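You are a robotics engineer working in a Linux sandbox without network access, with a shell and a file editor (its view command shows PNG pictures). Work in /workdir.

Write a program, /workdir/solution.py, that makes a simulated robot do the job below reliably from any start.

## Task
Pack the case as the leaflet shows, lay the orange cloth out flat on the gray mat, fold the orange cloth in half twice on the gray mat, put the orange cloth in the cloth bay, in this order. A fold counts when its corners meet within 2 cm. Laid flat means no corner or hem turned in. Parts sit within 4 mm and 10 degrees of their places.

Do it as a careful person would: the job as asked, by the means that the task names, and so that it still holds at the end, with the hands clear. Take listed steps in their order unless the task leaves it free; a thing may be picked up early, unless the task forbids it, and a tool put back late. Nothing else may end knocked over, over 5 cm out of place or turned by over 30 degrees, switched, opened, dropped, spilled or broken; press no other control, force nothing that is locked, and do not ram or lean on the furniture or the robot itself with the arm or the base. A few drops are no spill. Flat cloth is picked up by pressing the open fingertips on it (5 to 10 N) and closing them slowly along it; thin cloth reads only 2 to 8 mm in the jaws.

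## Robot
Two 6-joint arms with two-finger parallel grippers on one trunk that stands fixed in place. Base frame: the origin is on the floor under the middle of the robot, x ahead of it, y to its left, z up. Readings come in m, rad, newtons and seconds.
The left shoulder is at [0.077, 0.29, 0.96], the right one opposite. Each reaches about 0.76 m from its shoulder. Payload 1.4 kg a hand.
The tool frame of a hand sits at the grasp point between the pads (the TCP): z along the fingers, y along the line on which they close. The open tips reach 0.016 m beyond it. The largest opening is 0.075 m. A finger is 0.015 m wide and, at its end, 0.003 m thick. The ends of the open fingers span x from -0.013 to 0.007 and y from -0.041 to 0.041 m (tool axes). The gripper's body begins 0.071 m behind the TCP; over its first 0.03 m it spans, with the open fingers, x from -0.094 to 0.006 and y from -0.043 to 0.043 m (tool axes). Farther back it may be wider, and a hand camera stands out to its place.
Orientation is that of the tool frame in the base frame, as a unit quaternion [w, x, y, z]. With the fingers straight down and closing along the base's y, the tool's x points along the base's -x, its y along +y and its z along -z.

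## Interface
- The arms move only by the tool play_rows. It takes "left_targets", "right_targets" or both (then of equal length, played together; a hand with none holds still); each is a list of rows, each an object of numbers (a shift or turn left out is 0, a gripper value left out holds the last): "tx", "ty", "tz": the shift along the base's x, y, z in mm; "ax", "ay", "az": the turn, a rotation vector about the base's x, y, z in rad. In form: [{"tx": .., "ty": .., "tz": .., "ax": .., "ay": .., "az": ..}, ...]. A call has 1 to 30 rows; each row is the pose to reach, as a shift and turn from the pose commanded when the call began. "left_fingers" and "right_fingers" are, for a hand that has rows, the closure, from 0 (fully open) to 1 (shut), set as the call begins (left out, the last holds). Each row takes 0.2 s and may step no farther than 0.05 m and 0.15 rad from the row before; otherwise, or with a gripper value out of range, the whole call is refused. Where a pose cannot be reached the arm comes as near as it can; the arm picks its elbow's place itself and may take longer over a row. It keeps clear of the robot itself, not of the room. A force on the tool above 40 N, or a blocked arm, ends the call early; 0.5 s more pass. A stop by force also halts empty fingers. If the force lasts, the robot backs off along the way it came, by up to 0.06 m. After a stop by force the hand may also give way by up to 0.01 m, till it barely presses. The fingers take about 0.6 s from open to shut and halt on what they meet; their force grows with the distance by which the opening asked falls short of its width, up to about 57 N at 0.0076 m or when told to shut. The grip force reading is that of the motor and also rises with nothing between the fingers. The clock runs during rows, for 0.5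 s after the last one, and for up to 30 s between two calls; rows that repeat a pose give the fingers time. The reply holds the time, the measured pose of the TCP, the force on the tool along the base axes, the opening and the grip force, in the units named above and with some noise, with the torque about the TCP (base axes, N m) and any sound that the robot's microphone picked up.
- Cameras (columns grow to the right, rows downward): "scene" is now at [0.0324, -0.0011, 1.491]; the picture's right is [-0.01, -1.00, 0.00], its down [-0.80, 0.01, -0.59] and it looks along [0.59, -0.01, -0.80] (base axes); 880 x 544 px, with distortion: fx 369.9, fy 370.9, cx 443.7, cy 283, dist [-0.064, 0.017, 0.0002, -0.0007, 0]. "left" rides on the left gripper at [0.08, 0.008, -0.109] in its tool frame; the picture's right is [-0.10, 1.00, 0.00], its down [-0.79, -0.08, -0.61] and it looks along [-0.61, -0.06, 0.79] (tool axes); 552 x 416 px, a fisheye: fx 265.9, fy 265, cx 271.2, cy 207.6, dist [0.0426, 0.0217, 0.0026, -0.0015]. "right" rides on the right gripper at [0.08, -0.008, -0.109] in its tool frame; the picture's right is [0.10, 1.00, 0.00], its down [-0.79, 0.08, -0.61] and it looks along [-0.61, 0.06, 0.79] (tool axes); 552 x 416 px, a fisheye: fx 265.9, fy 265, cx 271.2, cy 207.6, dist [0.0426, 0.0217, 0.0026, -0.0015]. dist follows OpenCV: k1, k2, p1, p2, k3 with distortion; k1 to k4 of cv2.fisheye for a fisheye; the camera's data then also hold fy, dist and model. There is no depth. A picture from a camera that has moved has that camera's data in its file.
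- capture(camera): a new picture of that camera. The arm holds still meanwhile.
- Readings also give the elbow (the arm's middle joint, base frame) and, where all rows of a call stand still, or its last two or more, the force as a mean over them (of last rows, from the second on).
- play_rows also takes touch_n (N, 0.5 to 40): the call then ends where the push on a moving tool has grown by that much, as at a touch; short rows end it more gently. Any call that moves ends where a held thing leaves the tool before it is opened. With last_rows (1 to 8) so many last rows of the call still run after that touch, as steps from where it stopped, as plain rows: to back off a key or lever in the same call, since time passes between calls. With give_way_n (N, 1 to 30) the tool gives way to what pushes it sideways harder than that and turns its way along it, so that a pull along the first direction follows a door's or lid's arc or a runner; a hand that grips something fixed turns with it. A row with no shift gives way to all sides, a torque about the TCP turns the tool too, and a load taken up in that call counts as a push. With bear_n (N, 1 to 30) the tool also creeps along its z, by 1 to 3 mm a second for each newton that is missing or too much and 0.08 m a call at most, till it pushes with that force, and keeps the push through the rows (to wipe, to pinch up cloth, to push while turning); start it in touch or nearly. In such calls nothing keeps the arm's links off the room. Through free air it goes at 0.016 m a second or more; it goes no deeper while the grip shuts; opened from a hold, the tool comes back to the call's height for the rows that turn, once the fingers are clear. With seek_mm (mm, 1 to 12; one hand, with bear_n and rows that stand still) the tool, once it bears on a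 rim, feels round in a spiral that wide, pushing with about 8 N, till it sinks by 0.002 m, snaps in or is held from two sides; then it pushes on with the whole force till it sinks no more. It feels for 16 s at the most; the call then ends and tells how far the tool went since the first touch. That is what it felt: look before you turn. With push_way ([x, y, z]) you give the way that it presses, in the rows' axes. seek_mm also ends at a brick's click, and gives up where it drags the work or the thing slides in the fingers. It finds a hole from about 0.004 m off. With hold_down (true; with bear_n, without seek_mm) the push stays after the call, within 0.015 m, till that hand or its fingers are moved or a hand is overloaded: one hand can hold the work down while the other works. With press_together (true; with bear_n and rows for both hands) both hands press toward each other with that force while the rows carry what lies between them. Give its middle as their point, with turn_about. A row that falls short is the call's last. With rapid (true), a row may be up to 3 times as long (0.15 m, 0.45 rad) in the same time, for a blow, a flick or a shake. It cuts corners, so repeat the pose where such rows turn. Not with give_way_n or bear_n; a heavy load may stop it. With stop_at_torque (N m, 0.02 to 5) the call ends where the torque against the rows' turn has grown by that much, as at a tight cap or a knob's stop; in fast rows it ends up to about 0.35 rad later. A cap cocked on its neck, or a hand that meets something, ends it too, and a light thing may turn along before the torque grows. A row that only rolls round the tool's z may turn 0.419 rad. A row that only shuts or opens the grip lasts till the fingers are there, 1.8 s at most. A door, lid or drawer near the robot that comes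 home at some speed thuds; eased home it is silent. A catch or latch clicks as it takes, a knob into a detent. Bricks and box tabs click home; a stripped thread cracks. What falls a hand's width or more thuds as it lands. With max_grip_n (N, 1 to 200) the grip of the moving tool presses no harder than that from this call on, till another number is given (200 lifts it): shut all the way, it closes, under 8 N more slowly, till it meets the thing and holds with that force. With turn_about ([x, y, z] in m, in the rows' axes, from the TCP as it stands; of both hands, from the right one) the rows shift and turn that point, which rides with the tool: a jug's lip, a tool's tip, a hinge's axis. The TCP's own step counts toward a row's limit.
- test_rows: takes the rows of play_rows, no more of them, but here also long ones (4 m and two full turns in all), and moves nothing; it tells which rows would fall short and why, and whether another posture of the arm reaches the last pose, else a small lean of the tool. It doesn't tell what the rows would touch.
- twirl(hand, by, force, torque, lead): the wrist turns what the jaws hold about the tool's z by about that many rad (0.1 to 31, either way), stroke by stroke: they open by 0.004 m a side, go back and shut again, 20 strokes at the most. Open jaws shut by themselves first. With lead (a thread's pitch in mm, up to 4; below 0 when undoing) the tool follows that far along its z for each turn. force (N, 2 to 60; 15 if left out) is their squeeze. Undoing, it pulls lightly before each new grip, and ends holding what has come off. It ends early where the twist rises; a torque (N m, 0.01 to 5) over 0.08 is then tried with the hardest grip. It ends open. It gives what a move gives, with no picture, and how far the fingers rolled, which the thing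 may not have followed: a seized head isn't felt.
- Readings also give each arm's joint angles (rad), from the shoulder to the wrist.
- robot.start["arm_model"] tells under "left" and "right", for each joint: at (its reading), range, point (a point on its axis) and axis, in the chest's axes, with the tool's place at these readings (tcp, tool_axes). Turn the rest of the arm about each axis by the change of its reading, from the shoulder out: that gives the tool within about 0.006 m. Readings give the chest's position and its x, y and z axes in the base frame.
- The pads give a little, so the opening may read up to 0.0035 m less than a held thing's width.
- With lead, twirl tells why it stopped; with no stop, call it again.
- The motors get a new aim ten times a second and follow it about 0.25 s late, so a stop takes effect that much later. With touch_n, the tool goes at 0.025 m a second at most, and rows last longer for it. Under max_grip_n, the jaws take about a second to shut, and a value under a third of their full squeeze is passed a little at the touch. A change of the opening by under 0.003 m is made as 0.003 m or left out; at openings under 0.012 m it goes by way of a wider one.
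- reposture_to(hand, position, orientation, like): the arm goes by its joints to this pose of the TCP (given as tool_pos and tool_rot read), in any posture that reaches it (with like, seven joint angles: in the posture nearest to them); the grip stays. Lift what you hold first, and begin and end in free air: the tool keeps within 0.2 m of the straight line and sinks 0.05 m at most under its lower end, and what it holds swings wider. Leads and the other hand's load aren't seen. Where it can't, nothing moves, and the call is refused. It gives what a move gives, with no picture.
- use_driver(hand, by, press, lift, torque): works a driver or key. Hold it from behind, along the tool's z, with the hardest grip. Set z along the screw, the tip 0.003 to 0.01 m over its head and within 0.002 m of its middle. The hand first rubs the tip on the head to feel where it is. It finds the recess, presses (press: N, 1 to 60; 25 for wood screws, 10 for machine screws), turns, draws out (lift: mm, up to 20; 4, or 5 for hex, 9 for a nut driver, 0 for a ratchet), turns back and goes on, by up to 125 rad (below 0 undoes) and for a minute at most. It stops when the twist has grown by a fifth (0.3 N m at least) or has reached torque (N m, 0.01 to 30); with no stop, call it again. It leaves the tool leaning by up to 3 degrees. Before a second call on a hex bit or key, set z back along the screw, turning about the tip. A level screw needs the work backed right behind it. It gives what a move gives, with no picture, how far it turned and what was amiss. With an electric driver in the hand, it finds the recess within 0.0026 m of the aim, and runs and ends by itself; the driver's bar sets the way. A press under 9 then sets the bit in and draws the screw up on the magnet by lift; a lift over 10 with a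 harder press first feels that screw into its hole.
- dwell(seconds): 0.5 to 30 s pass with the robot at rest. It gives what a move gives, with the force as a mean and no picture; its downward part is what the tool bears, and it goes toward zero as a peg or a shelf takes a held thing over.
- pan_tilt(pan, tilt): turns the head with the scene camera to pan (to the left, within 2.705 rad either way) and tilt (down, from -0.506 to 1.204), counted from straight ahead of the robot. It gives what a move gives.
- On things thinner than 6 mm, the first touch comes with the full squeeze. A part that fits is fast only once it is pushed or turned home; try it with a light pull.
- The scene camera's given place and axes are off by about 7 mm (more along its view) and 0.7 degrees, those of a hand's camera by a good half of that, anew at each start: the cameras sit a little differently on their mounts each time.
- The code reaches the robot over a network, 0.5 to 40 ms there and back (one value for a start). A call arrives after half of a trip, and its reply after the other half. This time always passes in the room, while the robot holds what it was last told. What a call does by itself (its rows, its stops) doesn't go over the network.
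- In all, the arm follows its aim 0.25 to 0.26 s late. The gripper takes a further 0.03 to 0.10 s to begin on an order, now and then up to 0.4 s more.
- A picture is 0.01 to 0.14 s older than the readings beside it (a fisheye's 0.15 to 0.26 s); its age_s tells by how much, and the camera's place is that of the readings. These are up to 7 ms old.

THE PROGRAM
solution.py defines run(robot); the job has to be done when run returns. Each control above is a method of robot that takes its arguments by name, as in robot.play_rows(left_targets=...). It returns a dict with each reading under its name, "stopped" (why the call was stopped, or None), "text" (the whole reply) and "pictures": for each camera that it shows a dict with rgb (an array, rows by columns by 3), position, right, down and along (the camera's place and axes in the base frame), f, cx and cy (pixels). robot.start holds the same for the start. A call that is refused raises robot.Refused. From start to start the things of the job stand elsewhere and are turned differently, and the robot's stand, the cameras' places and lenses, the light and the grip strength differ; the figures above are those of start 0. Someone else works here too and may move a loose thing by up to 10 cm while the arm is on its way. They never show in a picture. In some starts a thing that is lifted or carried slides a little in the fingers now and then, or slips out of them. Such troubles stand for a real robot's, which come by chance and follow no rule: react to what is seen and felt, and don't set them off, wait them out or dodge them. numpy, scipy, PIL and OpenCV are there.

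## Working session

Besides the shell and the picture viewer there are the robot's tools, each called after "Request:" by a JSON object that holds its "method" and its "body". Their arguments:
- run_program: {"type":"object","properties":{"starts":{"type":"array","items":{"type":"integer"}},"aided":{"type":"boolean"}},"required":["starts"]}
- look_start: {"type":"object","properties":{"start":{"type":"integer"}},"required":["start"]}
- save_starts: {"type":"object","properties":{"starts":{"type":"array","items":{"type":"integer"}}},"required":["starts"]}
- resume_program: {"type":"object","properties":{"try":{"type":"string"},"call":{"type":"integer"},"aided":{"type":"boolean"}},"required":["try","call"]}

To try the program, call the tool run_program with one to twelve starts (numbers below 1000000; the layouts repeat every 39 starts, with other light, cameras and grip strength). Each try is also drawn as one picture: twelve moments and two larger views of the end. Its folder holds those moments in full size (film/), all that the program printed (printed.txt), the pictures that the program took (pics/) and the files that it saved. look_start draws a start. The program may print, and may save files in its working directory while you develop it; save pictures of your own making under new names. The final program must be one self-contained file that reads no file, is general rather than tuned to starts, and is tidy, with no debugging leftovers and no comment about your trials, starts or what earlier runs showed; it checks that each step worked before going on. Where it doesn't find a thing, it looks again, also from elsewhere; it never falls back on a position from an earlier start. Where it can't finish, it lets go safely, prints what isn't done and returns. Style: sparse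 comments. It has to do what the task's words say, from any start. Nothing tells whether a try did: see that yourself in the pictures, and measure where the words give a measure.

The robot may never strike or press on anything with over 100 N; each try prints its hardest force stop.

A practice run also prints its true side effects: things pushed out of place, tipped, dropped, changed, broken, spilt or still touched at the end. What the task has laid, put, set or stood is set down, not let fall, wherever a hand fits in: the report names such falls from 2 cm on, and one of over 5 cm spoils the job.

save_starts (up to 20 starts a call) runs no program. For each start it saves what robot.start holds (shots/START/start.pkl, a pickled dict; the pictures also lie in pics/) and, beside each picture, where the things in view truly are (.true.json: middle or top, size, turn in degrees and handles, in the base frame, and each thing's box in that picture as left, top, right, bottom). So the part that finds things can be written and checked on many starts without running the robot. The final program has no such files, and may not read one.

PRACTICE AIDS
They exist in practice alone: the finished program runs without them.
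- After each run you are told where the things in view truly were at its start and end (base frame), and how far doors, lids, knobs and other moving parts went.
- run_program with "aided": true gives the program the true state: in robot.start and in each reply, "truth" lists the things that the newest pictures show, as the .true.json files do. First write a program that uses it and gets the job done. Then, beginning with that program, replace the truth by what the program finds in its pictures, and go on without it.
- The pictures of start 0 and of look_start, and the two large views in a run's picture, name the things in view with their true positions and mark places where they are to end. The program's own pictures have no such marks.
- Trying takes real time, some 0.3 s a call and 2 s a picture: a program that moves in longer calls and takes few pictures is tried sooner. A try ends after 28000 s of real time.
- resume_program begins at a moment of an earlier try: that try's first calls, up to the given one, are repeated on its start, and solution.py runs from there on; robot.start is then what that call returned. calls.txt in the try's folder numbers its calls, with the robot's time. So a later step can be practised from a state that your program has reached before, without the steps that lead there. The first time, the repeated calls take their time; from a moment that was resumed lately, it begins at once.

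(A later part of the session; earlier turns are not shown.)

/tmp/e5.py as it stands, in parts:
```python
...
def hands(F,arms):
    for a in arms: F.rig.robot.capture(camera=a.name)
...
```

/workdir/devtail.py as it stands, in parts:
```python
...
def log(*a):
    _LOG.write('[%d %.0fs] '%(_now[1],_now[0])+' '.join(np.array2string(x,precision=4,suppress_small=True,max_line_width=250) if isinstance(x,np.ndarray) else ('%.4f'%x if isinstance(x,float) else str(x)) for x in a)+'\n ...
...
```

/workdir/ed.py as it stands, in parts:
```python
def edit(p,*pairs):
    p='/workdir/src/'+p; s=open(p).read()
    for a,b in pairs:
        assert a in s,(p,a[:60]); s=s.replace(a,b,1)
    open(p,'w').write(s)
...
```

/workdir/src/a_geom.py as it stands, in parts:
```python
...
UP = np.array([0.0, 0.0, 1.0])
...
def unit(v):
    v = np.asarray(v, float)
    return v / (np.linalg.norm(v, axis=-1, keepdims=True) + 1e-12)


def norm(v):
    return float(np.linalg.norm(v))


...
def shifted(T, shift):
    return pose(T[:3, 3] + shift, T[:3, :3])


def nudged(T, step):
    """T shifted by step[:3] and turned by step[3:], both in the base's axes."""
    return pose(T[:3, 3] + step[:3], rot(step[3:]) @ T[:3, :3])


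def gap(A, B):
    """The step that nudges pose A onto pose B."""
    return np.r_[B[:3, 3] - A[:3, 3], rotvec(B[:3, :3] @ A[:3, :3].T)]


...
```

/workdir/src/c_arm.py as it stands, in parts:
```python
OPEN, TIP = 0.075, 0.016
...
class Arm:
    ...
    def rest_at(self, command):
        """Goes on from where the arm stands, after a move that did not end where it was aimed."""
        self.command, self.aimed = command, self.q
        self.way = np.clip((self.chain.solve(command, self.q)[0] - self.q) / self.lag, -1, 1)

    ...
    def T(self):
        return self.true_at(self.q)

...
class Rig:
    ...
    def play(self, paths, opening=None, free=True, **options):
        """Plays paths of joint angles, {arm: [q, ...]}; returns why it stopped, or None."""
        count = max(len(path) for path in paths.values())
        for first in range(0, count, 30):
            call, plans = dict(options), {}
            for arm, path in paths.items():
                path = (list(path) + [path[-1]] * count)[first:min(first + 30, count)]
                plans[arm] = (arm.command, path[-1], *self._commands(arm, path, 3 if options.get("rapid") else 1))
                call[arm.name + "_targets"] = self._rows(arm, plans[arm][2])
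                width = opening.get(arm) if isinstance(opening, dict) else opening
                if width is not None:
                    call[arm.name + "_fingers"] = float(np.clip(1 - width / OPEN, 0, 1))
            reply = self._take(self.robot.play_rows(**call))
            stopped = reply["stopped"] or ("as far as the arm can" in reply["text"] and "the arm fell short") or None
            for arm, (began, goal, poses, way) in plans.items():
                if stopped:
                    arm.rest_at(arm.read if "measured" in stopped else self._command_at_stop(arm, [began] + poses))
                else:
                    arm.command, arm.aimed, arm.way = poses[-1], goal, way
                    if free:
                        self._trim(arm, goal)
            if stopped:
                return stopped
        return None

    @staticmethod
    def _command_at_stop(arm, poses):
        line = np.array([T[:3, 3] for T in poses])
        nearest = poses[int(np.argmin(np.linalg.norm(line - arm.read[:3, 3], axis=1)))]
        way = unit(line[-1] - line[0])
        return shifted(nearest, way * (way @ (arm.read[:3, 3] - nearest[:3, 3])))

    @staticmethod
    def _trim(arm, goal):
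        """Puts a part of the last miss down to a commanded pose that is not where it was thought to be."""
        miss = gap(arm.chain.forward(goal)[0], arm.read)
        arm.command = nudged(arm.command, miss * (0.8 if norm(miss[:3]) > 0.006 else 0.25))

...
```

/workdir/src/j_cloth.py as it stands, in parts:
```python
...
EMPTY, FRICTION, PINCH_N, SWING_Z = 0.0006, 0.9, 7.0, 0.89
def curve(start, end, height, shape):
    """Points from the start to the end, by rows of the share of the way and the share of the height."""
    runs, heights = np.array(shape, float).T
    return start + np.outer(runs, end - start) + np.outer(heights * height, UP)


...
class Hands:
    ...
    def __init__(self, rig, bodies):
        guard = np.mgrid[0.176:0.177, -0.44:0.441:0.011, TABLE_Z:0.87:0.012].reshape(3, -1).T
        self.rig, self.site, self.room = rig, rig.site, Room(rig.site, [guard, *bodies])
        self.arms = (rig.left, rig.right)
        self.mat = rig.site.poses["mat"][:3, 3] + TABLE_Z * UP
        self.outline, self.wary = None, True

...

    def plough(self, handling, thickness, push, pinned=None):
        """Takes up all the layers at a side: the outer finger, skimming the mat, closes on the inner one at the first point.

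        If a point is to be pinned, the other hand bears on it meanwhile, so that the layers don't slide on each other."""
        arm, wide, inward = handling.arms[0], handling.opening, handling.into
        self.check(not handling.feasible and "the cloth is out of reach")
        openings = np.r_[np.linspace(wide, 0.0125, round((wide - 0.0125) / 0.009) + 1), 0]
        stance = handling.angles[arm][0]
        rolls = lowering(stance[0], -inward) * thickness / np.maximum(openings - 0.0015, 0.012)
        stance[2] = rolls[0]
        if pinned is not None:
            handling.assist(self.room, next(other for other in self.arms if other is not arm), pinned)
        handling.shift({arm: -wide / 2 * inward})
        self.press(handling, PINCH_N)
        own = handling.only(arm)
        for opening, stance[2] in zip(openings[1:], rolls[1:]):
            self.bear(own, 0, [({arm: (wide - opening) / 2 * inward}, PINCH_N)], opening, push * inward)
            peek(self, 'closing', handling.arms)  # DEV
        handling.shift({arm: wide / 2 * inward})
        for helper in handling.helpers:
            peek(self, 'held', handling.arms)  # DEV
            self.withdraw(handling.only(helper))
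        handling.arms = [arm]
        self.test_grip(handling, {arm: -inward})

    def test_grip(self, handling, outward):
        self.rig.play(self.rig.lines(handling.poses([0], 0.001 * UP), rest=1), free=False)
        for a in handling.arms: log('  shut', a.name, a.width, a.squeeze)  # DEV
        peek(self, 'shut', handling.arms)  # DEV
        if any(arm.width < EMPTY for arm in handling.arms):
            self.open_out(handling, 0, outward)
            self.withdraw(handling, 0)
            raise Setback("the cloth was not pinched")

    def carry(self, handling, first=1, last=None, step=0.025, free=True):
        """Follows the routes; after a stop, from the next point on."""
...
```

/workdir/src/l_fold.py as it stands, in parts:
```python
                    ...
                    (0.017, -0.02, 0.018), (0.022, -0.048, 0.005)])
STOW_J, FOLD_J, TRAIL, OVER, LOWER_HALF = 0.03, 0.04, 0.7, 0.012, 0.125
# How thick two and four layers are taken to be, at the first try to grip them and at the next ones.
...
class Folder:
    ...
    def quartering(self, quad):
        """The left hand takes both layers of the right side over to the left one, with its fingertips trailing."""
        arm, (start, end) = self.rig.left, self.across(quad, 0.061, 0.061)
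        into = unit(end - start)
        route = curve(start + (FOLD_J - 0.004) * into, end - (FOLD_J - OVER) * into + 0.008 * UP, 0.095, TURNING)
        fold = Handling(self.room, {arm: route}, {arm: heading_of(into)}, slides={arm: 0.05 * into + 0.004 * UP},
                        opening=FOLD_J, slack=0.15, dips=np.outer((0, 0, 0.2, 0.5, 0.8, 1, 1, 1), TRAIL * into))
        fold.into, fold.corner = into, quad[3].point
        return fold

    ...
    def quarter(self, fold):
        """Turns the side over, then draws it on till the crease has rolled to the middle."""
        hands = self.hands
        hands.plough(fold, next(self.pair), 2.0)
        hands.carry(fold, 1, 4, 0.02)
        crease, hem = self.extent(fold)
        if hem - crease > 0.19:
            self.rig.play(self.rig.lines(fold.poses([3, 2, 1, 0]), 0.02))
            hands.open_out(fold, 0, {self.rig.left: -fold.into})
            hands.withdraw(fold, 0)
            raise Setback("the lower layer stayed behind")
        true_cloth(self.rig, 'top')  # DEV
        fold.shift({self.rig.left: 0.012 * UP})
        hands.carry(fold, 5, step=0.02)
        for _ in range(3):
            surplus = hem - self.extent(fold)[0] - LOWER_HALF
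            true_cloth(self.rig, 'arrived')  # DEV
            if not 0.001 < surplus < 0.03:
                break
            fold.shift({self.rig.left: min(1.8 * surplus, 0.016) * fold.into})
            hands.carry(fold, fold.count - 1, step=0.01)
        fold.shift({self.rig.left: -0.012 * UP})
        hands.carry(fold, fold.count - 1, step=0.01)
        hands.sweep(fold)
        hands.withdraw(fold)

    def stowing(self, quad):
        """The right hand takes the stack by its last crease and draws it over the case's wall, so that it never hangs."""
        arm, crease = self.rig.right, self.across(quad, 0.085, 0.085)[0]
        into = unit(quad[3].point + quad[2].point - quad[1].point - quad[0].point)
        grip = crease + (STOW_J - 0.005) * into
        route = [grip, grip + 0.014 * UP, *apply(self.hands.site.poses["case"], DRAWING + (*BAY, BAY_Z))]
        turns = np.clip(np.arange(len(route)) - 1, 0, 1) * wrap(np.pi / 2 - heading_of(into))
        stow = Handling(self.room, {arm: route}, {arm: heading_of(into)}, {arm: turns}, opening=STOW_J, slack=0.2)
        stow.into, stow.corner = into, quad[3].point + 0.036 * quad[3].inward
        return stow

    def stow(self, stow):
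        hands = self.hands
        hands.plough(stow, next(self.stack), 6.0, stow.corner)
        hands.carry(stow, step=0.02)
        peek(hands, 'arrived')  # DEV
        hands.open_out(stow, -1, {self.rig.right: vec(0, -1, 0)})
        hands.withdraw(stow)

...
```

```bash
cd /workdir; cat > e_tmp.py <<'E'
from ed import *
edit('c_arm.py',
('''            stopped = reply["stopped"] or ("as far as the arm can" in reply["text"] and "the arm fell short") or None
            for arm, (began, goal, poses, way) in plans.items():
                if stopped:
                    arm.rest_at(arm.read if "measured" in stopped else self._command_at_stop(arm, [began] + poses))
                else:
                    arm.command, arm.aimed, arm.way = poses[-1], goal, way
                    if free:
                        self._trim(arm, goal)
            if stopped:
                return stopped
        return None

    @staticmethod
    def _command_at_stop(arm, poses):
        line = np.array([T[:3, 3] for T in poses])
        nearest = poses[int(np.argmin(np.linalg.norm(line - arm.read[:3, 3], axis=1)))]
        way = unit(line[-1] - line[0])
        return shifted(nearest, way * (way @ (arm.read[:3, 3] - nearest[:3, 3])))
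''','''            short = re.search(r"(left|right) hand out of reach.*?row (\\d+)(?:.*?short by ([\\d.]+) m)?", reply["text"])
            for arm, (began, goal, poses, way) in plans.items():
                if reply["stopped"]:
                    arm.rest_at(arm.read)
                elif short:
                    before, aim = [began, *poses][min(int(short[2]), len(poses)) - 1:][:2]
                    lack = float(short[3] or 0) / (norm(gap(aim, before)[:3]) + 1e-6) * (short[1] == arm.name)
                    arm.rest_at(nudged(aim, min(lack, 1) * gap(aim, before)))
                else:
                    arm.command, arm.aimed, arm.way = poses[-1], goal, way
                    if free:
                        self._trim(arm, goal)
            if reply["stopped"] or short:
                return reply["stopped"] or "the arm fell short"
        return None
'''))
edit('j_cloth.py',
('TABLE_Z:0.87:0.012','TABLE_Z:0.9:0.012'),
('def plough(self, handling, thickness, push, pinned=None):','def plough(self, handling, thickness, push, pinned=None, thickest=OPEN):'),
('self.test_grip(handling, {arm: -inward})','self.test_grip(handling, {arm: -inward}, thickest)'),
('def test_grip(self, handling, outward):','def test_grip(self, handling, outward, thickest=OPEN):'),
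('if any(arm.width < EMPTY for arm in handling.arms):','if not all(EMPTY < arm.width < thickest for arm in handling.arms):'),
)
edit('l_fold.py',
('STOW_J, FOLD_J, TRAIL, OVER, LOWER_HALF = 0.03, 0.04, 0.7, 0.012, 0.125','PAIR_BITE, STACK_BITE, LEEWAY, TRAIL, LOWER_HALF = 0.036, 0.025, 0.007, 0.7, 0.125'),
('curve(start + (FOLD_J - 0.004) * into, end - (FOLD_J - OVER) * into + 0.008 * UP','curve(start + PAIR_BITE * into, end - (PAIR_BITE - 0.008) * into + 0.008 * UP'),
('opening=FOLD_J,','opening=PAIR_BITE + LEEWAY,'),
('hands.plough(fold, next(self.pair), 2.0)','hands.plough(fold, next(self.pair), 2.0, thickest=0.0058)'),
('grip = crease + (STOW_J - 0.005) * into','grip = crease + STACK_BITE * into'),
('opening=STOW_J,','opening=STACK_BITE + LEEWAY,'),
('''        hands.carry(stow, step=0.02)
''','''        hands.carry(stow, 1, 3, 0.02)
        hands.carry(stow, 4, step=0.02)
'''),
)
E
python3 e_tmp.py; head -12 src/a_geom.py; grep -E " area|DO |BRUSH|BAD|checkpoint|SETB|STOP|SHORT" runs/052_start10/log.txt | cut -c1-200 | tail -22; echo;  grep -E " area|DO |BRUSH|BAD|checkpoint|SETB|STOP|SHORT" runs/052_start5/log.txt | cut -c1-200
```

```text
"""Packs the tape care case, then spreads, folds and stows the orange cloth."""
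import contextlib
import copy
import itertools

import cv2
import numpy as np
from scipy import ndimage, optimize, stats
from scipy.spatial.transform import Rotation

UP = np.array([0.0, 0.0, 1.0])
DOWN = np.diag([-1.0, 1.0, -1.0])
[130 251s] area 0.486 1(-76,-145 a96 f0.6) x(43,-133 a91 f0.3) x(8,132 a87 f0.3) 0(-121,113 a90 f0.2) [120 268 131 263]
[130 251s] checkpoint f1 call 130
[160 295s] area 0.255 x(-100,-6 a91 f0.2) x(33,19 a83 f0.7) x(9,126 a142 f3.6) x(-12,146 a120 f2.4) 2(-124,130 a103 f2.0) [136 135 112 139]
[160 295s] BADFOLD 2
[160 295s] DO fetch 0.1274
[178 328s] area 0.342 x(-14,-91 a71 f2.5) x(68,140 a112 f2.2) 2(20,173 a156 f5.4) x(-11,176 a117 f1.6) x(-98,32 a109 f1.5) [247  88 167 149]
[181 335s] DO lay 1.4125 
[205 381s] area 0.563 x(-160,-155 a121 f2.7) x(-65,-201 a101 f1.0) 3(64,-56 a91 f0.2) 2(-135,112 a51 f3.2) [105 194 261 268]
[207 381s] DO lay 3.9306 
[231 425s] area 0.825 1(-81,-147 a96 f0.9) x(152,-138 a119 f1.8) 3(180,65 a91 f0.8) 2(-56,100 a78 f1.2) [233 205 239 249]
[233 425s] DO lay 2.0771 
[256 461s] area 0.868 1(-178,-161 a91 f0.3) x(42,-155 a142 f3.1) x(59,-130 a137 f3.1) 3(68,75 a87 f0.9) 2(-169,100 a94 f0.3) [220 232 239 262]
[256 461s] BRUSH [ 0.0453 -0.1527] [ 0.005  -0.0062 -0.    ] 0.0000
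[266 482s] area 0.877 1(-179,-161 a92 f0.4) x(54,-167 a105 f1.0) 3(69,69 a88 f0.7) 2(-167,100 a94 f0.5) [234 238 239 262]
[266 482s] BRUSH [-0.1792 -0.1468] [-0.0304  0.0008  0.    ] inf
[277 502s] area 0.911 1(-126,-172 a88 f0.6) x(116,-166 a100 f0.9) 3(134,71 a97 f1.0) 2(-119,91 a92 f0.2) [242 238 254 264]
[277 502s] BRUSH [0.1193 0.0726] [ 0.002   0.0263 -0.    ] 0.0629
[287 524s] area 0.927 1(-74,-158 a87 f0.6) x(161,-96 a110 f1.4) 3(127,140 a98 f1.0) 2(-126,101 a93 f0.4) [243 238 257 264]
[287 524s] BRUSH [ 0.1461 -0.0983] [ 0.0036 -0.0258  0.    ] 0.7847
[296 541s] area 0.910 1(-75,-159 a86 f0.7) x(161,-123 a102 f1.1) 3(148,114 a99 f1.1) 2(-105,103 a92 f0.4) [240 238 254 264]
[307 563s] area 0.943 1(-141,-151 a90 f0.3) x(112,-116 a108 f1.5) 3(106,119 a98 f1.0) 2(-153,113 a93 f0.4) [255 236 259 265]
[316 580s] DEVSTOP

[27 64s] area 0.283 x(19,-62 a81 f3.0) x(39,-61 a104 f4.2) 2(68,-25 a110 f2.9) x(115,159 a105 f1.2) x(65,188 a87 f2.1) 0(48,176 a134 f7.9) x(36,150 a173 f19.2) 3(-56,63 a89 f0.6) [232  57 175 156]
[29 64s] DO drag 4.7451 
[41 100s] area 0.275 x(-52,-157 a86 f3.0) 2(-15,-193 a90 f0.6) x(163,-13 a51 f2.4) x(64,-20 a102 f1.2) 3(-4,-33 a80 f1.5) 
[44 107s] DO lay -0.5287 
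[60 136s] SETBACK the cloth was not pinched
[62 138s] area 0.289 x(-46,-173 a95 f2.4) 2(-5,-189 a110 f2.2) x(158,0 a47 f3.3) x(81,-9 a108 f1.8) 3(-5,-28 a82 f1.2) 
[64 138s] DO fetch 0.3582
[83 177s] area 0.226 x(-133,16 a120 f2.0) x(-106,7 a115 f1.8) 2(-54,36 a96 f0.5) 0(-1,137 a48 f5.5) x(-35,179 a154 f5.7) x(-65,205 a80 f1.7) 
[86 183s] DO lay -1.1191 
[111 231s] area 0.330 x(50,-176 a86 f0.4) x(184,41 a79 f2.8) 0(172,60 a86 f2.4) 1(135,68 a165 f11.4) x(94,89 a71 f2.0) x(-27,-50 a101 f0.9) 
[113 231s] DO lay 4.0928 
[136 275s] area 0.476 x(-34,-32 a162 f7.3) 2(10,-194 a92 f0.4) x(115,-170 a99 f0.8) x(115,83 a111 f1.8) 0(92,108 a105 f1.8) x(-39,52 a90 f0.5) [107 254 158 252]
[138 275s] DO lay 1.1475 
[161 310s] area 0.811 2(-187,-165 a88 f0.3) 3(57,-100 a91 f0.5) 0(-8,147 a94 f0.5) x(-187,99 a93 f1.3) [253 256 185 265]
[163 310s] DO lay 1.2400 
[186 347s] area 0.882 2(-136,-134 a90 f0.3) 3(110,-159 a94 f0.5) 0(122,102 a97 f0.9) x(-58,120 a109 f1.2) x(-110,54 a136 f2.4) [248 261 181 266]
[188 347s] DO lay 2.1410 
[211 390s] area 0.869 3(-187,-165 a87 f0.5) 0(57,-156 a85 f1.8) x(65,34 a110 f1.5) 2(-183,100 a87 f0.5) [245 191 257 265]
[213 390s] DO lay 3.3874 
[236 435s] area 0.872 3(-185,-164 a88 f0.3) 0(66,-142 a85 f2.0) x(66,49 a107 f1.4) 2(-181,97 a97 f1.0) [252 192 251 262]
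[238 435s] DO fetch 0.2388
[257 477s] area 0.545 3(-66,-191 a78 f0.9) x(14,109 a100 f0.9) x(-115,62 a138 f2.8) 
[260 484s] DO lay 1.0019 
[283 519s] area 0.443 x(-29,-83 a137 f3.3) 3(104,-161 a93 f2.5) x(118,-125 a134 f4.4) x(99,120 a77 f2.2) x(24,106 a128 f2.1) 0(-42,15 a121 f2.0) 
[285 519s] DO lay 6.1196 
[310 562s] area 0.716 3(-201,-156 a95 f0.8) 0(39,-77 a105 f1.7) x(-11,117 a94 f1.2) x(-98,127 a146 f3.2) x(-205,-112 a150 f3.9) 
[312 562s] DO lay 4.0411 
[335 611s] DEVSTOP
```

```bash
cd /workdir; cat src/i_outline.py src/k_spread.py
```

```text
SOUND, SLACK = 1.6, 0.017


def line_through(points):
    """The middle of some points, the way in which they run from first to last, and how far they stray from it."""
    middle = points.mean(0)
    _, spreads, axes = np.linalg.svd(points - middle, full_matrices=False)
    return middle, axes[0] * np.sign(axes[0] @ (points[-1] - points[0])), spreads[1] / np.sqrt(len(points))


def crossing(first, second):
    steps = np.linalg.lstsq(np.c_[first[1], -second[1]], second[0] - first[0], rcond=None)[0]
    return first[0] + steps[0] * first[1]


class Corner:
    """A point of an outline, with the straight sides that meet there; flaw is low for a corner of the hem."""

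    def __init__(self, rim, index, steps=np.arange(6, 34)):
        self.index, self.tip, self.parallax = index, rim[index], 0.0
        lines = [line_through(rim.take(index + way * steps, 0, mode="wrap")) for way in (-1, 1)]
        self.sides = [line[1] for line in lines]
        self.inward = unit(sum(self.sides))
        self.angle = float(np.arccos(np.clip(self.sides[0] @ self.sides[1], -1, 1)))
        self.apex = crossing(*lines)
        self.blunt = norm(self.apex - self.tip)
        self.point = self.apex if self.blunt < 0.006 else self.tip
        self.flaw = abs(self.angle - np.pi / 2) / 0.35 + max(self.blunt - 0.003, 0) / 0.004 + sum(
            line[2] for line in lines) / 0.002

    @property
    def doubt(self):
        return min(self.flaw, 6.0) + max(self.parallax - 0.007, 0) / 0.005


def orange_in(view, site, xs, ys, z):
    """Which points of a level plane the view shows as cloth, and which it shows at all."""
    shade, seen = from_above(view, shades(view, site), z, xs, ys)
    orange = seen & (shade[..., 1] > 0.33) & (shade[..., 2] < 0.1 - 0.6 * shade[..., 1])
    orange = cv2.morphologyEx(orange.astype(np.uint8), cv2.MORPH_OPEN, np.ones((3, 3)))
    return cv2.morphologyEx(orange, cv2.MORPH_CLOSE, np.ones((5, 5))) > 0, seen


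def polygon_area(points):
    return float(np.sum(np.cross(points, np.roll(points, -1, 0))[:, 2]) / 2)


class Outline:
    """The cloth's rim on a level plane, as a view shows it: points a millimetre apart, anticlockwise."""

    def __init__(self, view, site, z=TABLE_Z):
        middle = site.poses["mat"][:3, 3]
        self.xs, self.ys = middle[0] + np.arange(-0.26, 0.3, 0.001), middle[1] + np.arange(-0.56, 0.44, 0.001)
        self.site, self.z = site, z
        self.orange, seen = orange_in(view, site, self.xs, self.ys, z + 0.001)
        self.free = ndimage.minimum_filter(seen, 25, mode="constant")
        found = max(cv2.findContours(self.orange.astype(np.uint8), cv2.RETR_EXTERNAL, cv2.CHAIN_APPROX_NONE)[0],
                    key=cv2.contourArea, default=np.zeros((1, 1, 2), np.int32))
        self.area, self.corners, self.rim = cv2.contourArea(found) * 1e-6, [], np.zeros((1, 3))
        if self.area < 0.002:
            return
        cells = found[:, 0, ::-1]
        rim = np.c_[self.xs[cells[:, 0]], self.ys[cells[:, 1]], np.full(len(cells), z)]
        rim = ndimage.gaussian_filter1d(rim, 1.0, 0, mode="wrap")
        rim = np.vstack([rim, rim[:1]])[::1 if polygon_area(rim) > 0 else -1]
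        along = np.r_[0, np.cumsum(np.linalg.norm(np.diff(rim, axis=0), axis=1))]
        self.rim = np.column_stack([np.interp(np.arange(0, along[-1], 0.001), along, rim[:, k]) for k in range(3)])
        self.middle = self.rim.mean(0)  # DEV
        back, on = (unit(np.roll(self.rim, way * 16, 0) - self.rim) for way in (1, -1))
        sharp = np.where(np.cross(on, back)[:, 2] > 0, dot(back, on), -1)
        peaks = (sharp == ndimage.maximum_filter1d(sharp, 25, mode="wrap")) & (sharp > -0.8)
        self.corners = [Corner(self.rim, index) for index in np.flatnonzero(peaks & self.free[self._cells(self.rim)])]

    def compare(self, others):
        """Notes how far each corner lies from its like in the other outlines; that grows with its height."""
        for corner in self.corners:
            corner.parallax = min([min([norm(corner.tip - like.tip) for like in other.corners
                                        if like.inward @ corner.inward > 0.6] + [0.025])
                                   for other in others if other.free[self._cells(corner.tip)]], default=0.012)

    def _cells(self, points):
        cells = np.round((points[..., :2] - (self.xs[0], self.ys[0])) / 0.001).astype(int)
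        return np.clip(cells[..., 0], 0, len(self.xs) - 1), np.clip(cells[..., 1], 0, len(self.ys) - 1)

    def mismatch(self, view, point, reach):
        """The share of the plane near a point in which another view differs: there the cloth is raised, or has moved."""
        steps = np.arange(-reach, reach + 0.0005, 0.001)
        orange, seen = orange_in(view, self.site, point[0] + steps, point[1] + steps, self.z + 0.001)
        near = np.dstack(np.meshgrid(steps, steps, indexing="ij"))
        seen &= np.linalg.norm(near, axis=2) < reach
        return float(np.mean((orange != self.orange[self._cells(near + point[:2])])[seen])) if seen.mean() > 0.4 else 0.0

    def on_mat(self, margin):
        return bool(self.site.within("mat", self.rim, MAT_HALF + margin).all())

    def thickest(self):
        """Points well inside the cloth, the farthest from its rim first."""
        depth = ndimage.distance_transform_edt(self.orange)[::10, ::10]
        cells = np.argwhere(depth > 12)
        cells = 10 * cells[np.argsort(-depth[depth > 12])]
        points = np.c_[self.xs[cells[:, 0]], self.ys[cells[:, 1]], np.full(len(cells), self.z)]
        return points[apart(points, 0.035, 6)] if len(points) else points

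    def ears(self):
        """Where a cloth that lies open has a corner turned in: the middle of each crease, with the hems that point beyond it."""
        box, ears = cv2.boxPoints(cv2.minAreaRect(np.float32(self.rim[:, :2]))), []
        for way in box - box.mean(0) if self.area > max(0.6 * SIDE ** 2, 0.84 * cv2.contourArea(box)) else ():
            ear = Corner(self.rim, np.argmax(self.rim[:, :2] @ way), np.arange(45, 100))
            ear = Corner(self.rim, np.argmin(np.linalg.norm(self.rim - ear.apex, axis=1)), np.arange(45, 100))
            if (0.006 < (ear.tip - ear.apex) @ ear.inward < 0.05 and abs(ear.angle - np.pi / 2) < 0.45
                    and not any(corner.flaw < SOUND and norm(corner.tip - ear.tip) < 0.025 for corner in self.corners)):
                ears.append(ear)
        return ears

    def strays(self, first, second):
        """How far the rim strays from the straight way from one corner on to another."""
        rim = np.roll(self.rim, -first.index, 0)[:(second.index - first.index) % len(self.rim)]
        return float(np.abs(np.cross(rim - first.point, unit(second.point - first.point))[:, 2]).max())

    def open_quad(self):
        """The corners of a cloth that lies all but open, or None."""
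        quad = self.quad()
        return quad if quad and self.area > 0.78 * SIDE ** 2 and sides_of(quad).min() > SIDE - 0.05 else None

    def tucks(self):
        """Where the cloth may be turned in, as points on the crease and the ways from there to where its rim belongs."""
        if (ears := self.ears()) or not (quad := self.open_quad()):
            return [(ear.tip, ear.apex - ear.tip) for ear in ears]
        k, lack = int(np.argmin(sides_of(quad))), SIDE - sides_of(quad).min()
        way = unit(quad[k].point - quad[k - 3].point)
        ends = [(self.strays(quad[k - 1], quad[k]), quad[k], 1), (self.strays(quad[k - 3], quad[k - 2]), quad[k - 3], -1)]
        return [(corner.point + 0.015 * np.cross(way, UP), sign * lack * way)
                for _, corner, sign in sorted(ends, key=lambda end: -end[0]) if lack > SLACK]

    def along(self, first, second):
        """How far it is along the rim from one corner on to another."""
        return (second.index - first.index) % len(self.rim) / 1000

    def quad(self):
        """The four corners that span the most, anticlockwise from the near right one; None unless they span the whole."""
        corners = max(itertools.combinations(self.corners, 4), default=None,
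                      key=lambda four: polygon_area(np.array([corner.point for corner in four])))
        if corners is None or abs(polygon_area(np.array([corner.point for corner in corners])) / self.area - 1) > 0.12:
            return None
        first = int(np.argmin([corner.point[0] + corner.point[1] for corner in corners]))
        return corners[first:] + corners[:first]


def sides_of(quad):
    """The lengths of the right, far, left and near sides."""
    return np.array([norm(quad[k - 3].point - quad[k].point) for k in range(4)])


SPAN = SIDE - 2 * FROM_SIDE - 0.01
SQUARE = SIDE / 2 * np.array([(-1, -1, 0), (1, -1, 0), (1, 1, 0), (-1, 1, 0)])


class Spreader:
    """Lays the cloth out flat on the mat."""

    def __init__(self, hands):
        self.hands, self.rig, self.room = hands, hands.rig, hands.room
        x, y = hands.mat[0], np.clip(0.065, hands.mat[1] - 0.045, hands.mat[1] + 0.05)
        near = max(0.26, x - 0.145)
        self.courses = {1: (vec(min(x + 0.19, near + 0.3), y, TABLE_Z), vec(near, y, TABLE_Z)),
                        -1: (vec(max(0.2, x - 0.21), y, TABLE_Z), vec(min(x + 0.125, 0.51), y, TABLE_Z))}
        nearest = np.clip(x - 0.15, 0.235, 0.28) + SIDE / 2
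        self.bounds = (vec(nearest, max(y - 0.015, hands.mat[1] - 0.045), TABLE_Z),
                       vec(nearest + 0.008, min(y + 0.015, hands.mat[1] + 0.055), TABLE_Z))
        self.chance = np.random.default_rng(0)
        self.tucks, self.areas = 0, []
        self.begin()

    def begin(self, shunned=(), doubt=0.0, drawn=None):
        """Notes that the cloth lies anew: at which points not to take it next, and which corner was drawn into reach."""
        self.shunned, self.doubt, self.drawn, self.brushed, self.pulls = shunned, doubt, drawn, [], []

    def dragging(self, grip, goal, partner):
        """One hand presses on a corner and slides it over the table, till its hem points to another place."""
        shares = np.linspace(0, 1, 4)
        turns = shares * wrap(heading_of(partner - goal) - heading_of(grip.along))
        route = np.linspace(grip.point + 0.005 * (grip.along - grip.into), goal, 4)
        return min((Handling(self.room, {arm: route}, {arm: heading_of(route[1] - arm.base) - turns[-1] / 2 + np.pi / 2},
                             {arm: turns}, opening=0.014, slack=0.6, rolls=(0,)) for arm in self.hands.arms),
                   key=lambda handling: handling.cost)

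    def drag(self, handling):
        self.hands.press(handling, 4.0)
        self.hands.glide(handling.poses(range(handling.count)), 4.0)
        self.begin(drawn=handling.drawn)
        self.hands.withdraw(handling)

    def lifting(self, left, right, over):
        """Both hands take a corner each and lift the cloth, to lay it with the same face up at these corners or turned over."""
        grips = dict(zip(self.hands.arms, (left, right)))
        ahead = vec(np.sign(np.cross(left.along, left.into)[2]), 0, 0)
        span = min(norm(left.point - right.point), SPAN - 0.012)
        start, end = self.courses[-ahead[0] if over else ahead[0]]
        way = curve(start, end, SIDE - 0.002, OVERTURNING if over else TRAILING)
        routes, turns = {}, {}
        for arm, grip in grips.items():
            beside = vec(0, arm.side * span / 2, 0)
            routes[arm] = [*curve(grip.point, 0.7 * start + 0.3 * end + beside, SIDE * 1.04, RISING),
                           0.4 * start + 0.6 * end + beside + 0.12 * UP, way[-1] + beside + (0, 0.01 * arm.side, 0) - 0.015 * ahead]
            turns[arm] = vec(0, 0, 0.25, 0.6, 0.9, 1, 1, 1) * wrap(-arm.side * np.pi / 2 - heading_of(grip.along))
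        handling = Handling(self.room, routes, {arm: heading_of(grip.into) for arm, grip in grips.items()}, turns, slack=0.3)
        handling.ahead, handling.way, handling.over = ahead, way, over
        return handling

    def stretch(self, handling):
        """Moves the hands apart till the hem hangs straight, or the cloth holds them back; returns their span."""
        rig, (left, right) = self.rig, handling.arms
        span = norm(handling.routes[left][5] - handling.routes[right][5])
        for wider in np.linspace(span, SPAN, 2 + int((SPAN - span) / 0.014))[1:]:
            poses = {arm: handling.pose(arm, 5, (0, arm.side * (wider - span) / 2, 0)) for arm in handling.arms}
            stopped = rig.play(rig.lines({arm: [T] for arm, T in poses.items()}, rest=1), free=False)
            behind = sum(arm.side * (apply(poses[arm], NIB) - apply(arm.T, NIB))[1] for arm in handling.arms)
            if stopped or behind > 0.009 or min(left.width, right.width) < EMPTY:
                log('   stretch', wider, 'behind', behind, left.width, right.width)  # DEV
                return wider - behind
        return SPAN

    def lay(self, lift):
        hands, arms = self.hands, lift.arms
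        hands.pinch(lift)
        hands.carry(lift, 1, 5, 0.03)
        span = max(self.stretch(lift), 0.21)
        peek(hands, 'hanging')  # DEV
        routes, rest = {}, {}
        for arm in arms:
            beside = vec(0, arm.side * (span / 2 - 0.001), 0.002)
            routes[arm] = [lift.routes[arm][5] * (1, 0, 1) + (0, lift.way[0, 1] + beside[1], 0), *(lift.way + beside)]
            rest[arm] = np.full(len(routes[arm]), lift.angles[arm][0, 0] + lift.turns[arm][5] - lift.angles[arm][5, 0])
        down = Handling(self.room, routes, turns=rest, held={arm: lift.angles[arm][5] for arm in arms},
                        slides={arm: -0.022 * lift.ahead for arm in arms})
        log('down', down.cost, [down.angles[a][[1, -1]].round(2).tolist() for a in down.arms] if np.isfinite(down.cost) else '')  # DEV
        hands.carry(down, 1, 1, free=span > SPAN - 0.005)
        hands.carry(down, 2, step=0.04, free=False)
        peek(hands, 'landed')  # DEV
        hands.open_out(down, -1, {arm: -lift.ahead for arm in arms})
        hands.slide(down, -1, {arm: -0.003 * lift.ahead + (0, 0.004 * arm.side, 0) for arm in arms})
        self.begin([route[-1] + 0.06 * lift.ahead * lift.over for route in down.routes.values()], 4.0 if lift.over else 1.0)
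        hands.withdraw(down)

    def fetching(self, arm, point, into):
        """One hand lifts the cloth at a point and trails it across the mat."""
        middle, ahead = vec(min(self.hands.mat[0], 0.38), self.hands.mat[1], TABLE_Z + 0.002), vec(0, arm.side, 0)
        start, end = middle - 0.09 * ahead, middle + 0.15 * ahead
        route = [*curve(vec(*point[:2], self.hands.site.floor(point)), start, 0.28, RISING), *curve(start, end, 0.28, TRAILING)[3:]]
        turns = np.clip(np.arange(len(route)) / 4 - 0.25, 0, 1) * wrap(heading_of(-ahead) - heading_of(into))
        return Handling(self.room, {arm: route}, {arm: heading_of(into)}, {arm: turns}, slides={arm: 0.015 * ahead})

    def fetch(self, outline, corners):
        """Shakes the cloth up, or brings it back to the mat: by the first of these corners in reach, else by its middle."""
        holds = [(grip.point, grip.into) for corner in corners for grip in (Grip(corner, True), Grip(corner, False))]
        for point, into in holds + [(point, towards(turn)) for point in outline.thickest() for turn in (0, np.pi / 2)]:
            fetch = min((self.fetching(arm, point, into) for arm in self.hands.arms), key=lambda handling: handling.cost)
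            if fetch.feasible:
                log('DO fetch', fetch.cost)  # DEV
                self.hands.pinch(fetch)
                self.hands.carry(fetch, step=0.03)
                self.hands.open_out(fetch, -1, {arm: unit(slide) for arm, slide in fetch.slides.items()})
                self.begin(drawn=((0, 1), fetch.routes[fetch.arms[0]][-1]))
                self.hands.withdraw(fetch)
                return
        raise Setback("the cloth is not seen or out of reach")

    def brush(self, outline):
        """Strokes outward over a corner or hem that may be turned in on top; tells whether there was one."""
        for crease, way in outline.tucks() if self.tucks else ():
            route = crease + np.array([-way - 0.018 * unit(way), way + 0.005 * unit(way)]) + 0.003 * UP
            if all(norm(crease - point) > 0.08 for point in self.brushed):
                self.brushed.append(crease)
                stroke = min((Handling(self.room, {arm: route}, {arm: heading_of(way)}, opening=0.0, slack=0.6, rolls=(0,))
                              for arm in self.hands.arms), key=lambda handling: handling.cost)
                log('BRUSH', (crease - self.hands.mat)[:2], way, stroke.cost)  # DEV
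                if stroke.feasible:
                    self.hands.come_down(stroke)
                    self.hands.carry(stroke, 0, step=0.012)
                    self.hands.withdraw(stroke)
                    return True
        return False

    def misses(self, quad):
        """The way from each corner to its place in the nearest square that lies on the mat and in easy reach."""
        points = np.array([corner.point for corner in quad])
        own = points - points.mean(0)
        turn = np.arctan2(np.cross(SQUARE, own)[:, 2].sum(), dot(SQUARE, own).sum())
        return np.clip(points.mean(0), *self.bounds) + SQUARE @ rot_z(np.clip(turn, -0.05, 0.05)).T - points

    def smoothing(self, pulls):
        """Both hands press on a corner each and slide it by a shift."""
        options = []
        for arms in (self.hands.arms, self.hands.arms[::-1]):
            chosen = {arm: pulls[arms.index(arm)] for arm in self.hands.arms}
            points = {arm: corner.point + 0.018 * corner.inward for arm, (corner, _) in chosen.items()}
            options.append(Handling(self.room, {arm: [point] for arm, point in points.items()},
                                    {arm: heading_of(point - arm.base) + np.pi / 2 for arm, point in points.items()},
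                                    slides={arm: shift for arm, (_, shift) in chosen.items()}, opening=0.012, slack=1.5))
        log('   smoothing', [round(h.cost, 1) for h in options])  # DEV
        return min(options, key=lambda handling: handling.cost)

    def smooth(self, outline, needed):
        """Draws the side that gains the most by it taut and toward its place; tells whether any was worth it."""
        quad = outline.open_quad()
        if not quad or any(corner.flaw > 3 for corner in quad) or any(ear.blunt > 0.012 for ear in outline.ears()):
            return False
        misses, options = self.misses(quad), []
        if len(self.pulls) > 5 or (len(self.pulls) > 1 and norm(misses) > 0.8 * self.pulls[-2]):
            return False
        for k in range(4):
            along = unit(quad[k].point - quad[k - 1].point)
            outward, shifts = np.cross(along, UP), misses[[k - 1, k]]
            gain = (shifts[1] - shifts[0]) @ along + 0.5 * np.maximum(shifts @ outward - 0.004, 0).sum()
            shifts = shifts - np.outer(np.minimum(shifts @ outward, 0), outward) + np.outer((-0.0015, 0.0015), along)
            options.append((gain, list(zip((quad[k - 1], quad[k]), shifts))))
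        log('gains', [int(g * 1000) for g, _ in options], (misses[:, :2] * 1000).astype(int).tolist())  # DEV
        for gain, pulls in sorted(options, key=lambda option: -option[0]):
            if gain > (0.003 if needed else 0.009 + 0.0015 * len(self.pulls)) and (handling := self.smoothing(pulls)).feasible:
                self.pulls.append(norm(misses))
                self.hands.press(handling, 3.0)
                self.hands.slide(handling, 0, handling.slides)
                self.hands.withdraw(handling)
                return True
        return False

    def pairs(self, outline):
        """Pairs of corners that may be the ends of one hem, the likeliest first, each with its doubt."""
        shunned = [(point, self.doubt) for point in self.shunned] + [(ear.tip, 3.0) for ear in outline.ears()]
        hems = {}
        for k in range(4) if (quad := outline.open_quad()) else ():
            sides, pair = np.roll(sides_of(quad), -k), (quad[k], quad[k - 3])
            hems[pair] = np.clip((sides[1::2].min() - sides[::2].min()) / 0.01, -2, 2) + outline.strays(*pair) / 0.008 - 1
        ranked = [(pair[0].doubt + pair[1].doubt + abs(outline.along(*pair) - 0.25) / 0.035 + hems.get(pair, 0)
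                   + sum(doubt for point, doubt in shunned for corner in pair if norm(corner.point - point) < 0.05)
                   - (4 if self.drawn and any(norm(pair[k].point - self.drawn[1]) < 0.05 for k in self.drawn[0]) else 0), *pair)
                  for pair in itertools.permutations(outline.corners, 2)
                  if 0.07 < norm(pair[0].point - pair[1].point) < 1.45 * SIDE]
        return sorted(ranked, key=lambda pair: pair[0])

    def rearrange(self, outline):
        """Lifts and lays the cloth by its likeliest hem, or first draws that hem within reach of both hands.

        A corner or hem that stays turned in after that lies underneath with a set crease; turning the cloth over brings it up."""
        self.hands.look_from_the_sides()
        self.tucks = self.tucks + 1 if outline.tucks() else 0
        over = self.tucks > 0 and self.tucks % 2 == 0
        self.areas = [*self.areas[-2:], outline.area / SIDE ** 2]
        stalled = len(self.areas) == 3 and np.ptp(self.areas) < 0.07 and not over
        best, pairs = (np.inf, None), [] if stalled else self.pairs(outline)[:4]
        log('pairs', [(round(float(d), 1), outline.corners.index(a), outline.corners.index(b)) for d, a, b in pairs])  # DEV
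        for doubt, first, second in pairs:
            if doubt >= best[0]:
                break
            grips = Grip(first, True), Grip(second, False)
            lift = min(self.lifting(*grips, over), self.lifting(*grips[::-1], over), key=lambda handling: handling.cost)
            log('  lift', lift.cost)  # DEV
            options = [(doubt + 0.1 * lift.cost, self.lay, lift)]
            if lift.cost > 4 and outline.area < 0.6 * SIDE ** 2:
                k = int(np.argmin([grip.point[1] for grip in grips]))
                left = grips[1 - k].point
                goal = vec(np.clip(left[0] + 0.06, 0.3, 0.43), max(min(left[1] - 0.22, 0.02), self.hands.mat[1] - 0.16), TABLE_Z)
                if norm(goal - grips[k].point) > 0.05:
                    drag = self.dragging(grips[k], goal, left)
                    drag.drawn = (k,), goal
                    options.append((doubt + (1.2 if self.drawn else 0.4) + 0.02 * drag.cost, self.drag, drag))
            best = min(best, *options, key=lambda option: option[0])
        if best[1] is None:
            self.areas = []
            self.fetch(outline, sorted(outline.corners, key=lambda corner: corner.doubt + self.chance.uniform(0, 1)))
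        else:
            log('DO', best[1].__name__, best[0], 'OVER' * over)  # DEV
            best[1](best[2])


def is_flat(outline):
    quad = outline.quad()
    return bool(quad and outline.area > 0.93 * SIDE ** 2 and sides_of(quad).min() > SIDE - SLACK
                and all(corner.flaw < SOUND for corner in quad) and outline.on_mat(0.006))
```

```bash
cd /workdir; sed -i 's/^import itertools$/import itertools\nimport re/' src/a_geom.py; cat > /tmp/acc.py <<'E'
import glob,re,sys
r1=[];r2=[]
for f in sorted(glob.glob('runs/04[5-9]_start*/log.txt')+glob.glob('runs/05*_start*/log.txt')):
    L=open(f).read().split('\n'); state=0
    for i,l in enumerate(L):
        if 'checkpoint flat' in l: state=1
        elif 'checkpoint f1' in l: state=2
        elif 'checkpoint f2' in l or 'SETBACK' in l: state=0
        elif '] area' in l and state:
            m=L[i-1].split('MEET')[1].strip() if 'MEET' in L[i-1] else '-'
            sides=re.search(r'\[([\d ]+)\]\s*$',l)
            mx=float(m.strip('[]').split()[-1]) if m!='-' else 99
            (r1 if state==1 else r2).append((mx,f[5:-8],l.split()[3],sides and sides[1],'BAD' if 'BADF' in L[i+1] else '', m if state==1 else ''))
            state=0
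for rs in (r1,r2):
    for r in sorted(rs): print(*r)
    print()
E
python3 /tmp/acc.py | cut -c1-90 | awk 'NF==0 || $1>11.5 || /BAD/'
```

```text
11.2 049_start0 0.489 114 271 127 265 BAD [ 1.  11.2]
13.6 045_start19 0.499 129 270 132 258  [ 9.2 13.6]
14.1 045_start33 0.491 135 269 133 255  [14.1 14.1]
14.1 050_start42 0.502 132 271 134 258  [11.4 14.1]
14.3 052_start2 0.495 125 269 132 262  [10.9 14.3]
14.5 051_start35 0.495 133 273 130 264  [10.  14.5]
14.9 045_start4 0.460 121 269 123 255  [ 9.4 14.9]
15.1 051_start33 0.487 124 268 132 260  [ 2.8 15.1]
15.4 050_start48 0.498 130 269 132 261  [12.6 15.4]
15.7 052_start11 0.472 125 271 126 263  [ 1.  15.7]
16.3 050_start51 0.501 132 269 134 260  [ 8.1 16.3]
16.3 051_start14 0.484 121 272 128 265  [ 2.2 16.3]
16.5 045_start25 0.472 113 271 120 264 BAD [ 1.7 16.5]
16.5 050_start38 0.497 133 270 132 260  [14.1 16.5]
17.9 050_start45 0.498 129 270 133 263  [11.4 17.9]
18.1 050_start41 0.501 132 267 132 256  [15.8 18.1]
18.2 050_start36 0.500 134 271 133 262  [ 8.2 18.2]
18.2 050_start49 0.504 132 270 134 263  [ 8.2 18.2]
19.1 050_start34 0.494 130 270 133 262  [ 9.2 19.1]
21.2 052_start10 0.486 120 268 131 263  [ 8.  21.2]
24.3 050_start28 0.484 133 274 133 252  [12.7 24.3]
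25.4 045_start11 0.508 104 268 135 264 BAD [21.6 25.4]
29.9 050_start37 0.494 128 270 132 262  [12.2 29.9]

11.7 052_start25 0.251 136 138 121 133  
11.7 052_start9 0.251 137 136 131 132  
12.3 051_start1 0.256 136 135 129 137  
12.4 049_start25 0.250 129 130 124 138  
13.0 045_start0 0.251 135 129 129 135  
13.0 051_start14 0.253 132 136 130 128  
13.1 050_start36 0.260 139 131 136 131  
13.5 050_start42 0.257 143 131 129 128  
13.5 051_start7 0.252 135 135 129 136  
13.7 050_start38 0.252 138 133 130 131  
13.8 050_start37 0.248 139 134 132 126  
14.0 049_start7 0.259 133 117 140 130  
15.1 045_start14 0.243 138 132 131 133  
15.2 052_start13 0.249 134 138 120 138  
15.5 045_start19 0.258 135 137 131 139  
16.3 049_start33 0.243 127 128 129 132  
16.3 050_start49 0.262 139 137 121 136  
16.4 052_start15 0.255 135 138 121 135  
16.6 049_start14 0.255 134 124 135 137  
17.1 052_start12 0.259 131 139 117 133  
17.3 050_start51 0.260 139 141 124 137  
17.4 049_start11 0.252 141 129 133 125  
17.7 049_start32 0.260 141 138 125 134  
18.4 050_start34 0.253 138 125 134 132  
18.5 049_start0 0.260 140 119 141 132  
18.6 049_start7 0.249 134 135 132 128  
18.7 049_start19 0.260 139 134 127 138  
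18.8 052_start10 0.255 136 135 112 139 BAD 
19.1 050_start48 0.265 139 134 116 142  
19.5 052_start3 0.253 136 138 124 140  
21.4 051_start4 0.260 142 130 132 136  
21.5 050_start28 0.253 137 135 131 119  
21.6 051_start35 0.256 137 134 133 131  
21.9 050_start41 0.259 139 133 127 138  
22.2 051_start0 0.270 142 137 122 129  
23.5 049_start35 0.234 128 131 119 119  
23.8 052_start6 0.260 133 144 115 138  
24.2 051_start32 0.254 139 138 120 131  
24.4 049_start1 0.261 140 134 130 133  
25.0 049_start4 0.260 133 134 140 119  
25.8 052_start11 0.248 128 131 128 127  
27.6 045_start33 0.245 135 124 130 126  
27.7 050_start45 0.273 142 152 120 141 BAD 
30.2 051_start33 0.247 135 136 122 137  
33.9 045_start1 0.248 134 140 116 126  
37.0 045_start4 0.245 128 131 123 134  
39.7 045_start14 0.249 118 132 120 144 BAD 
```

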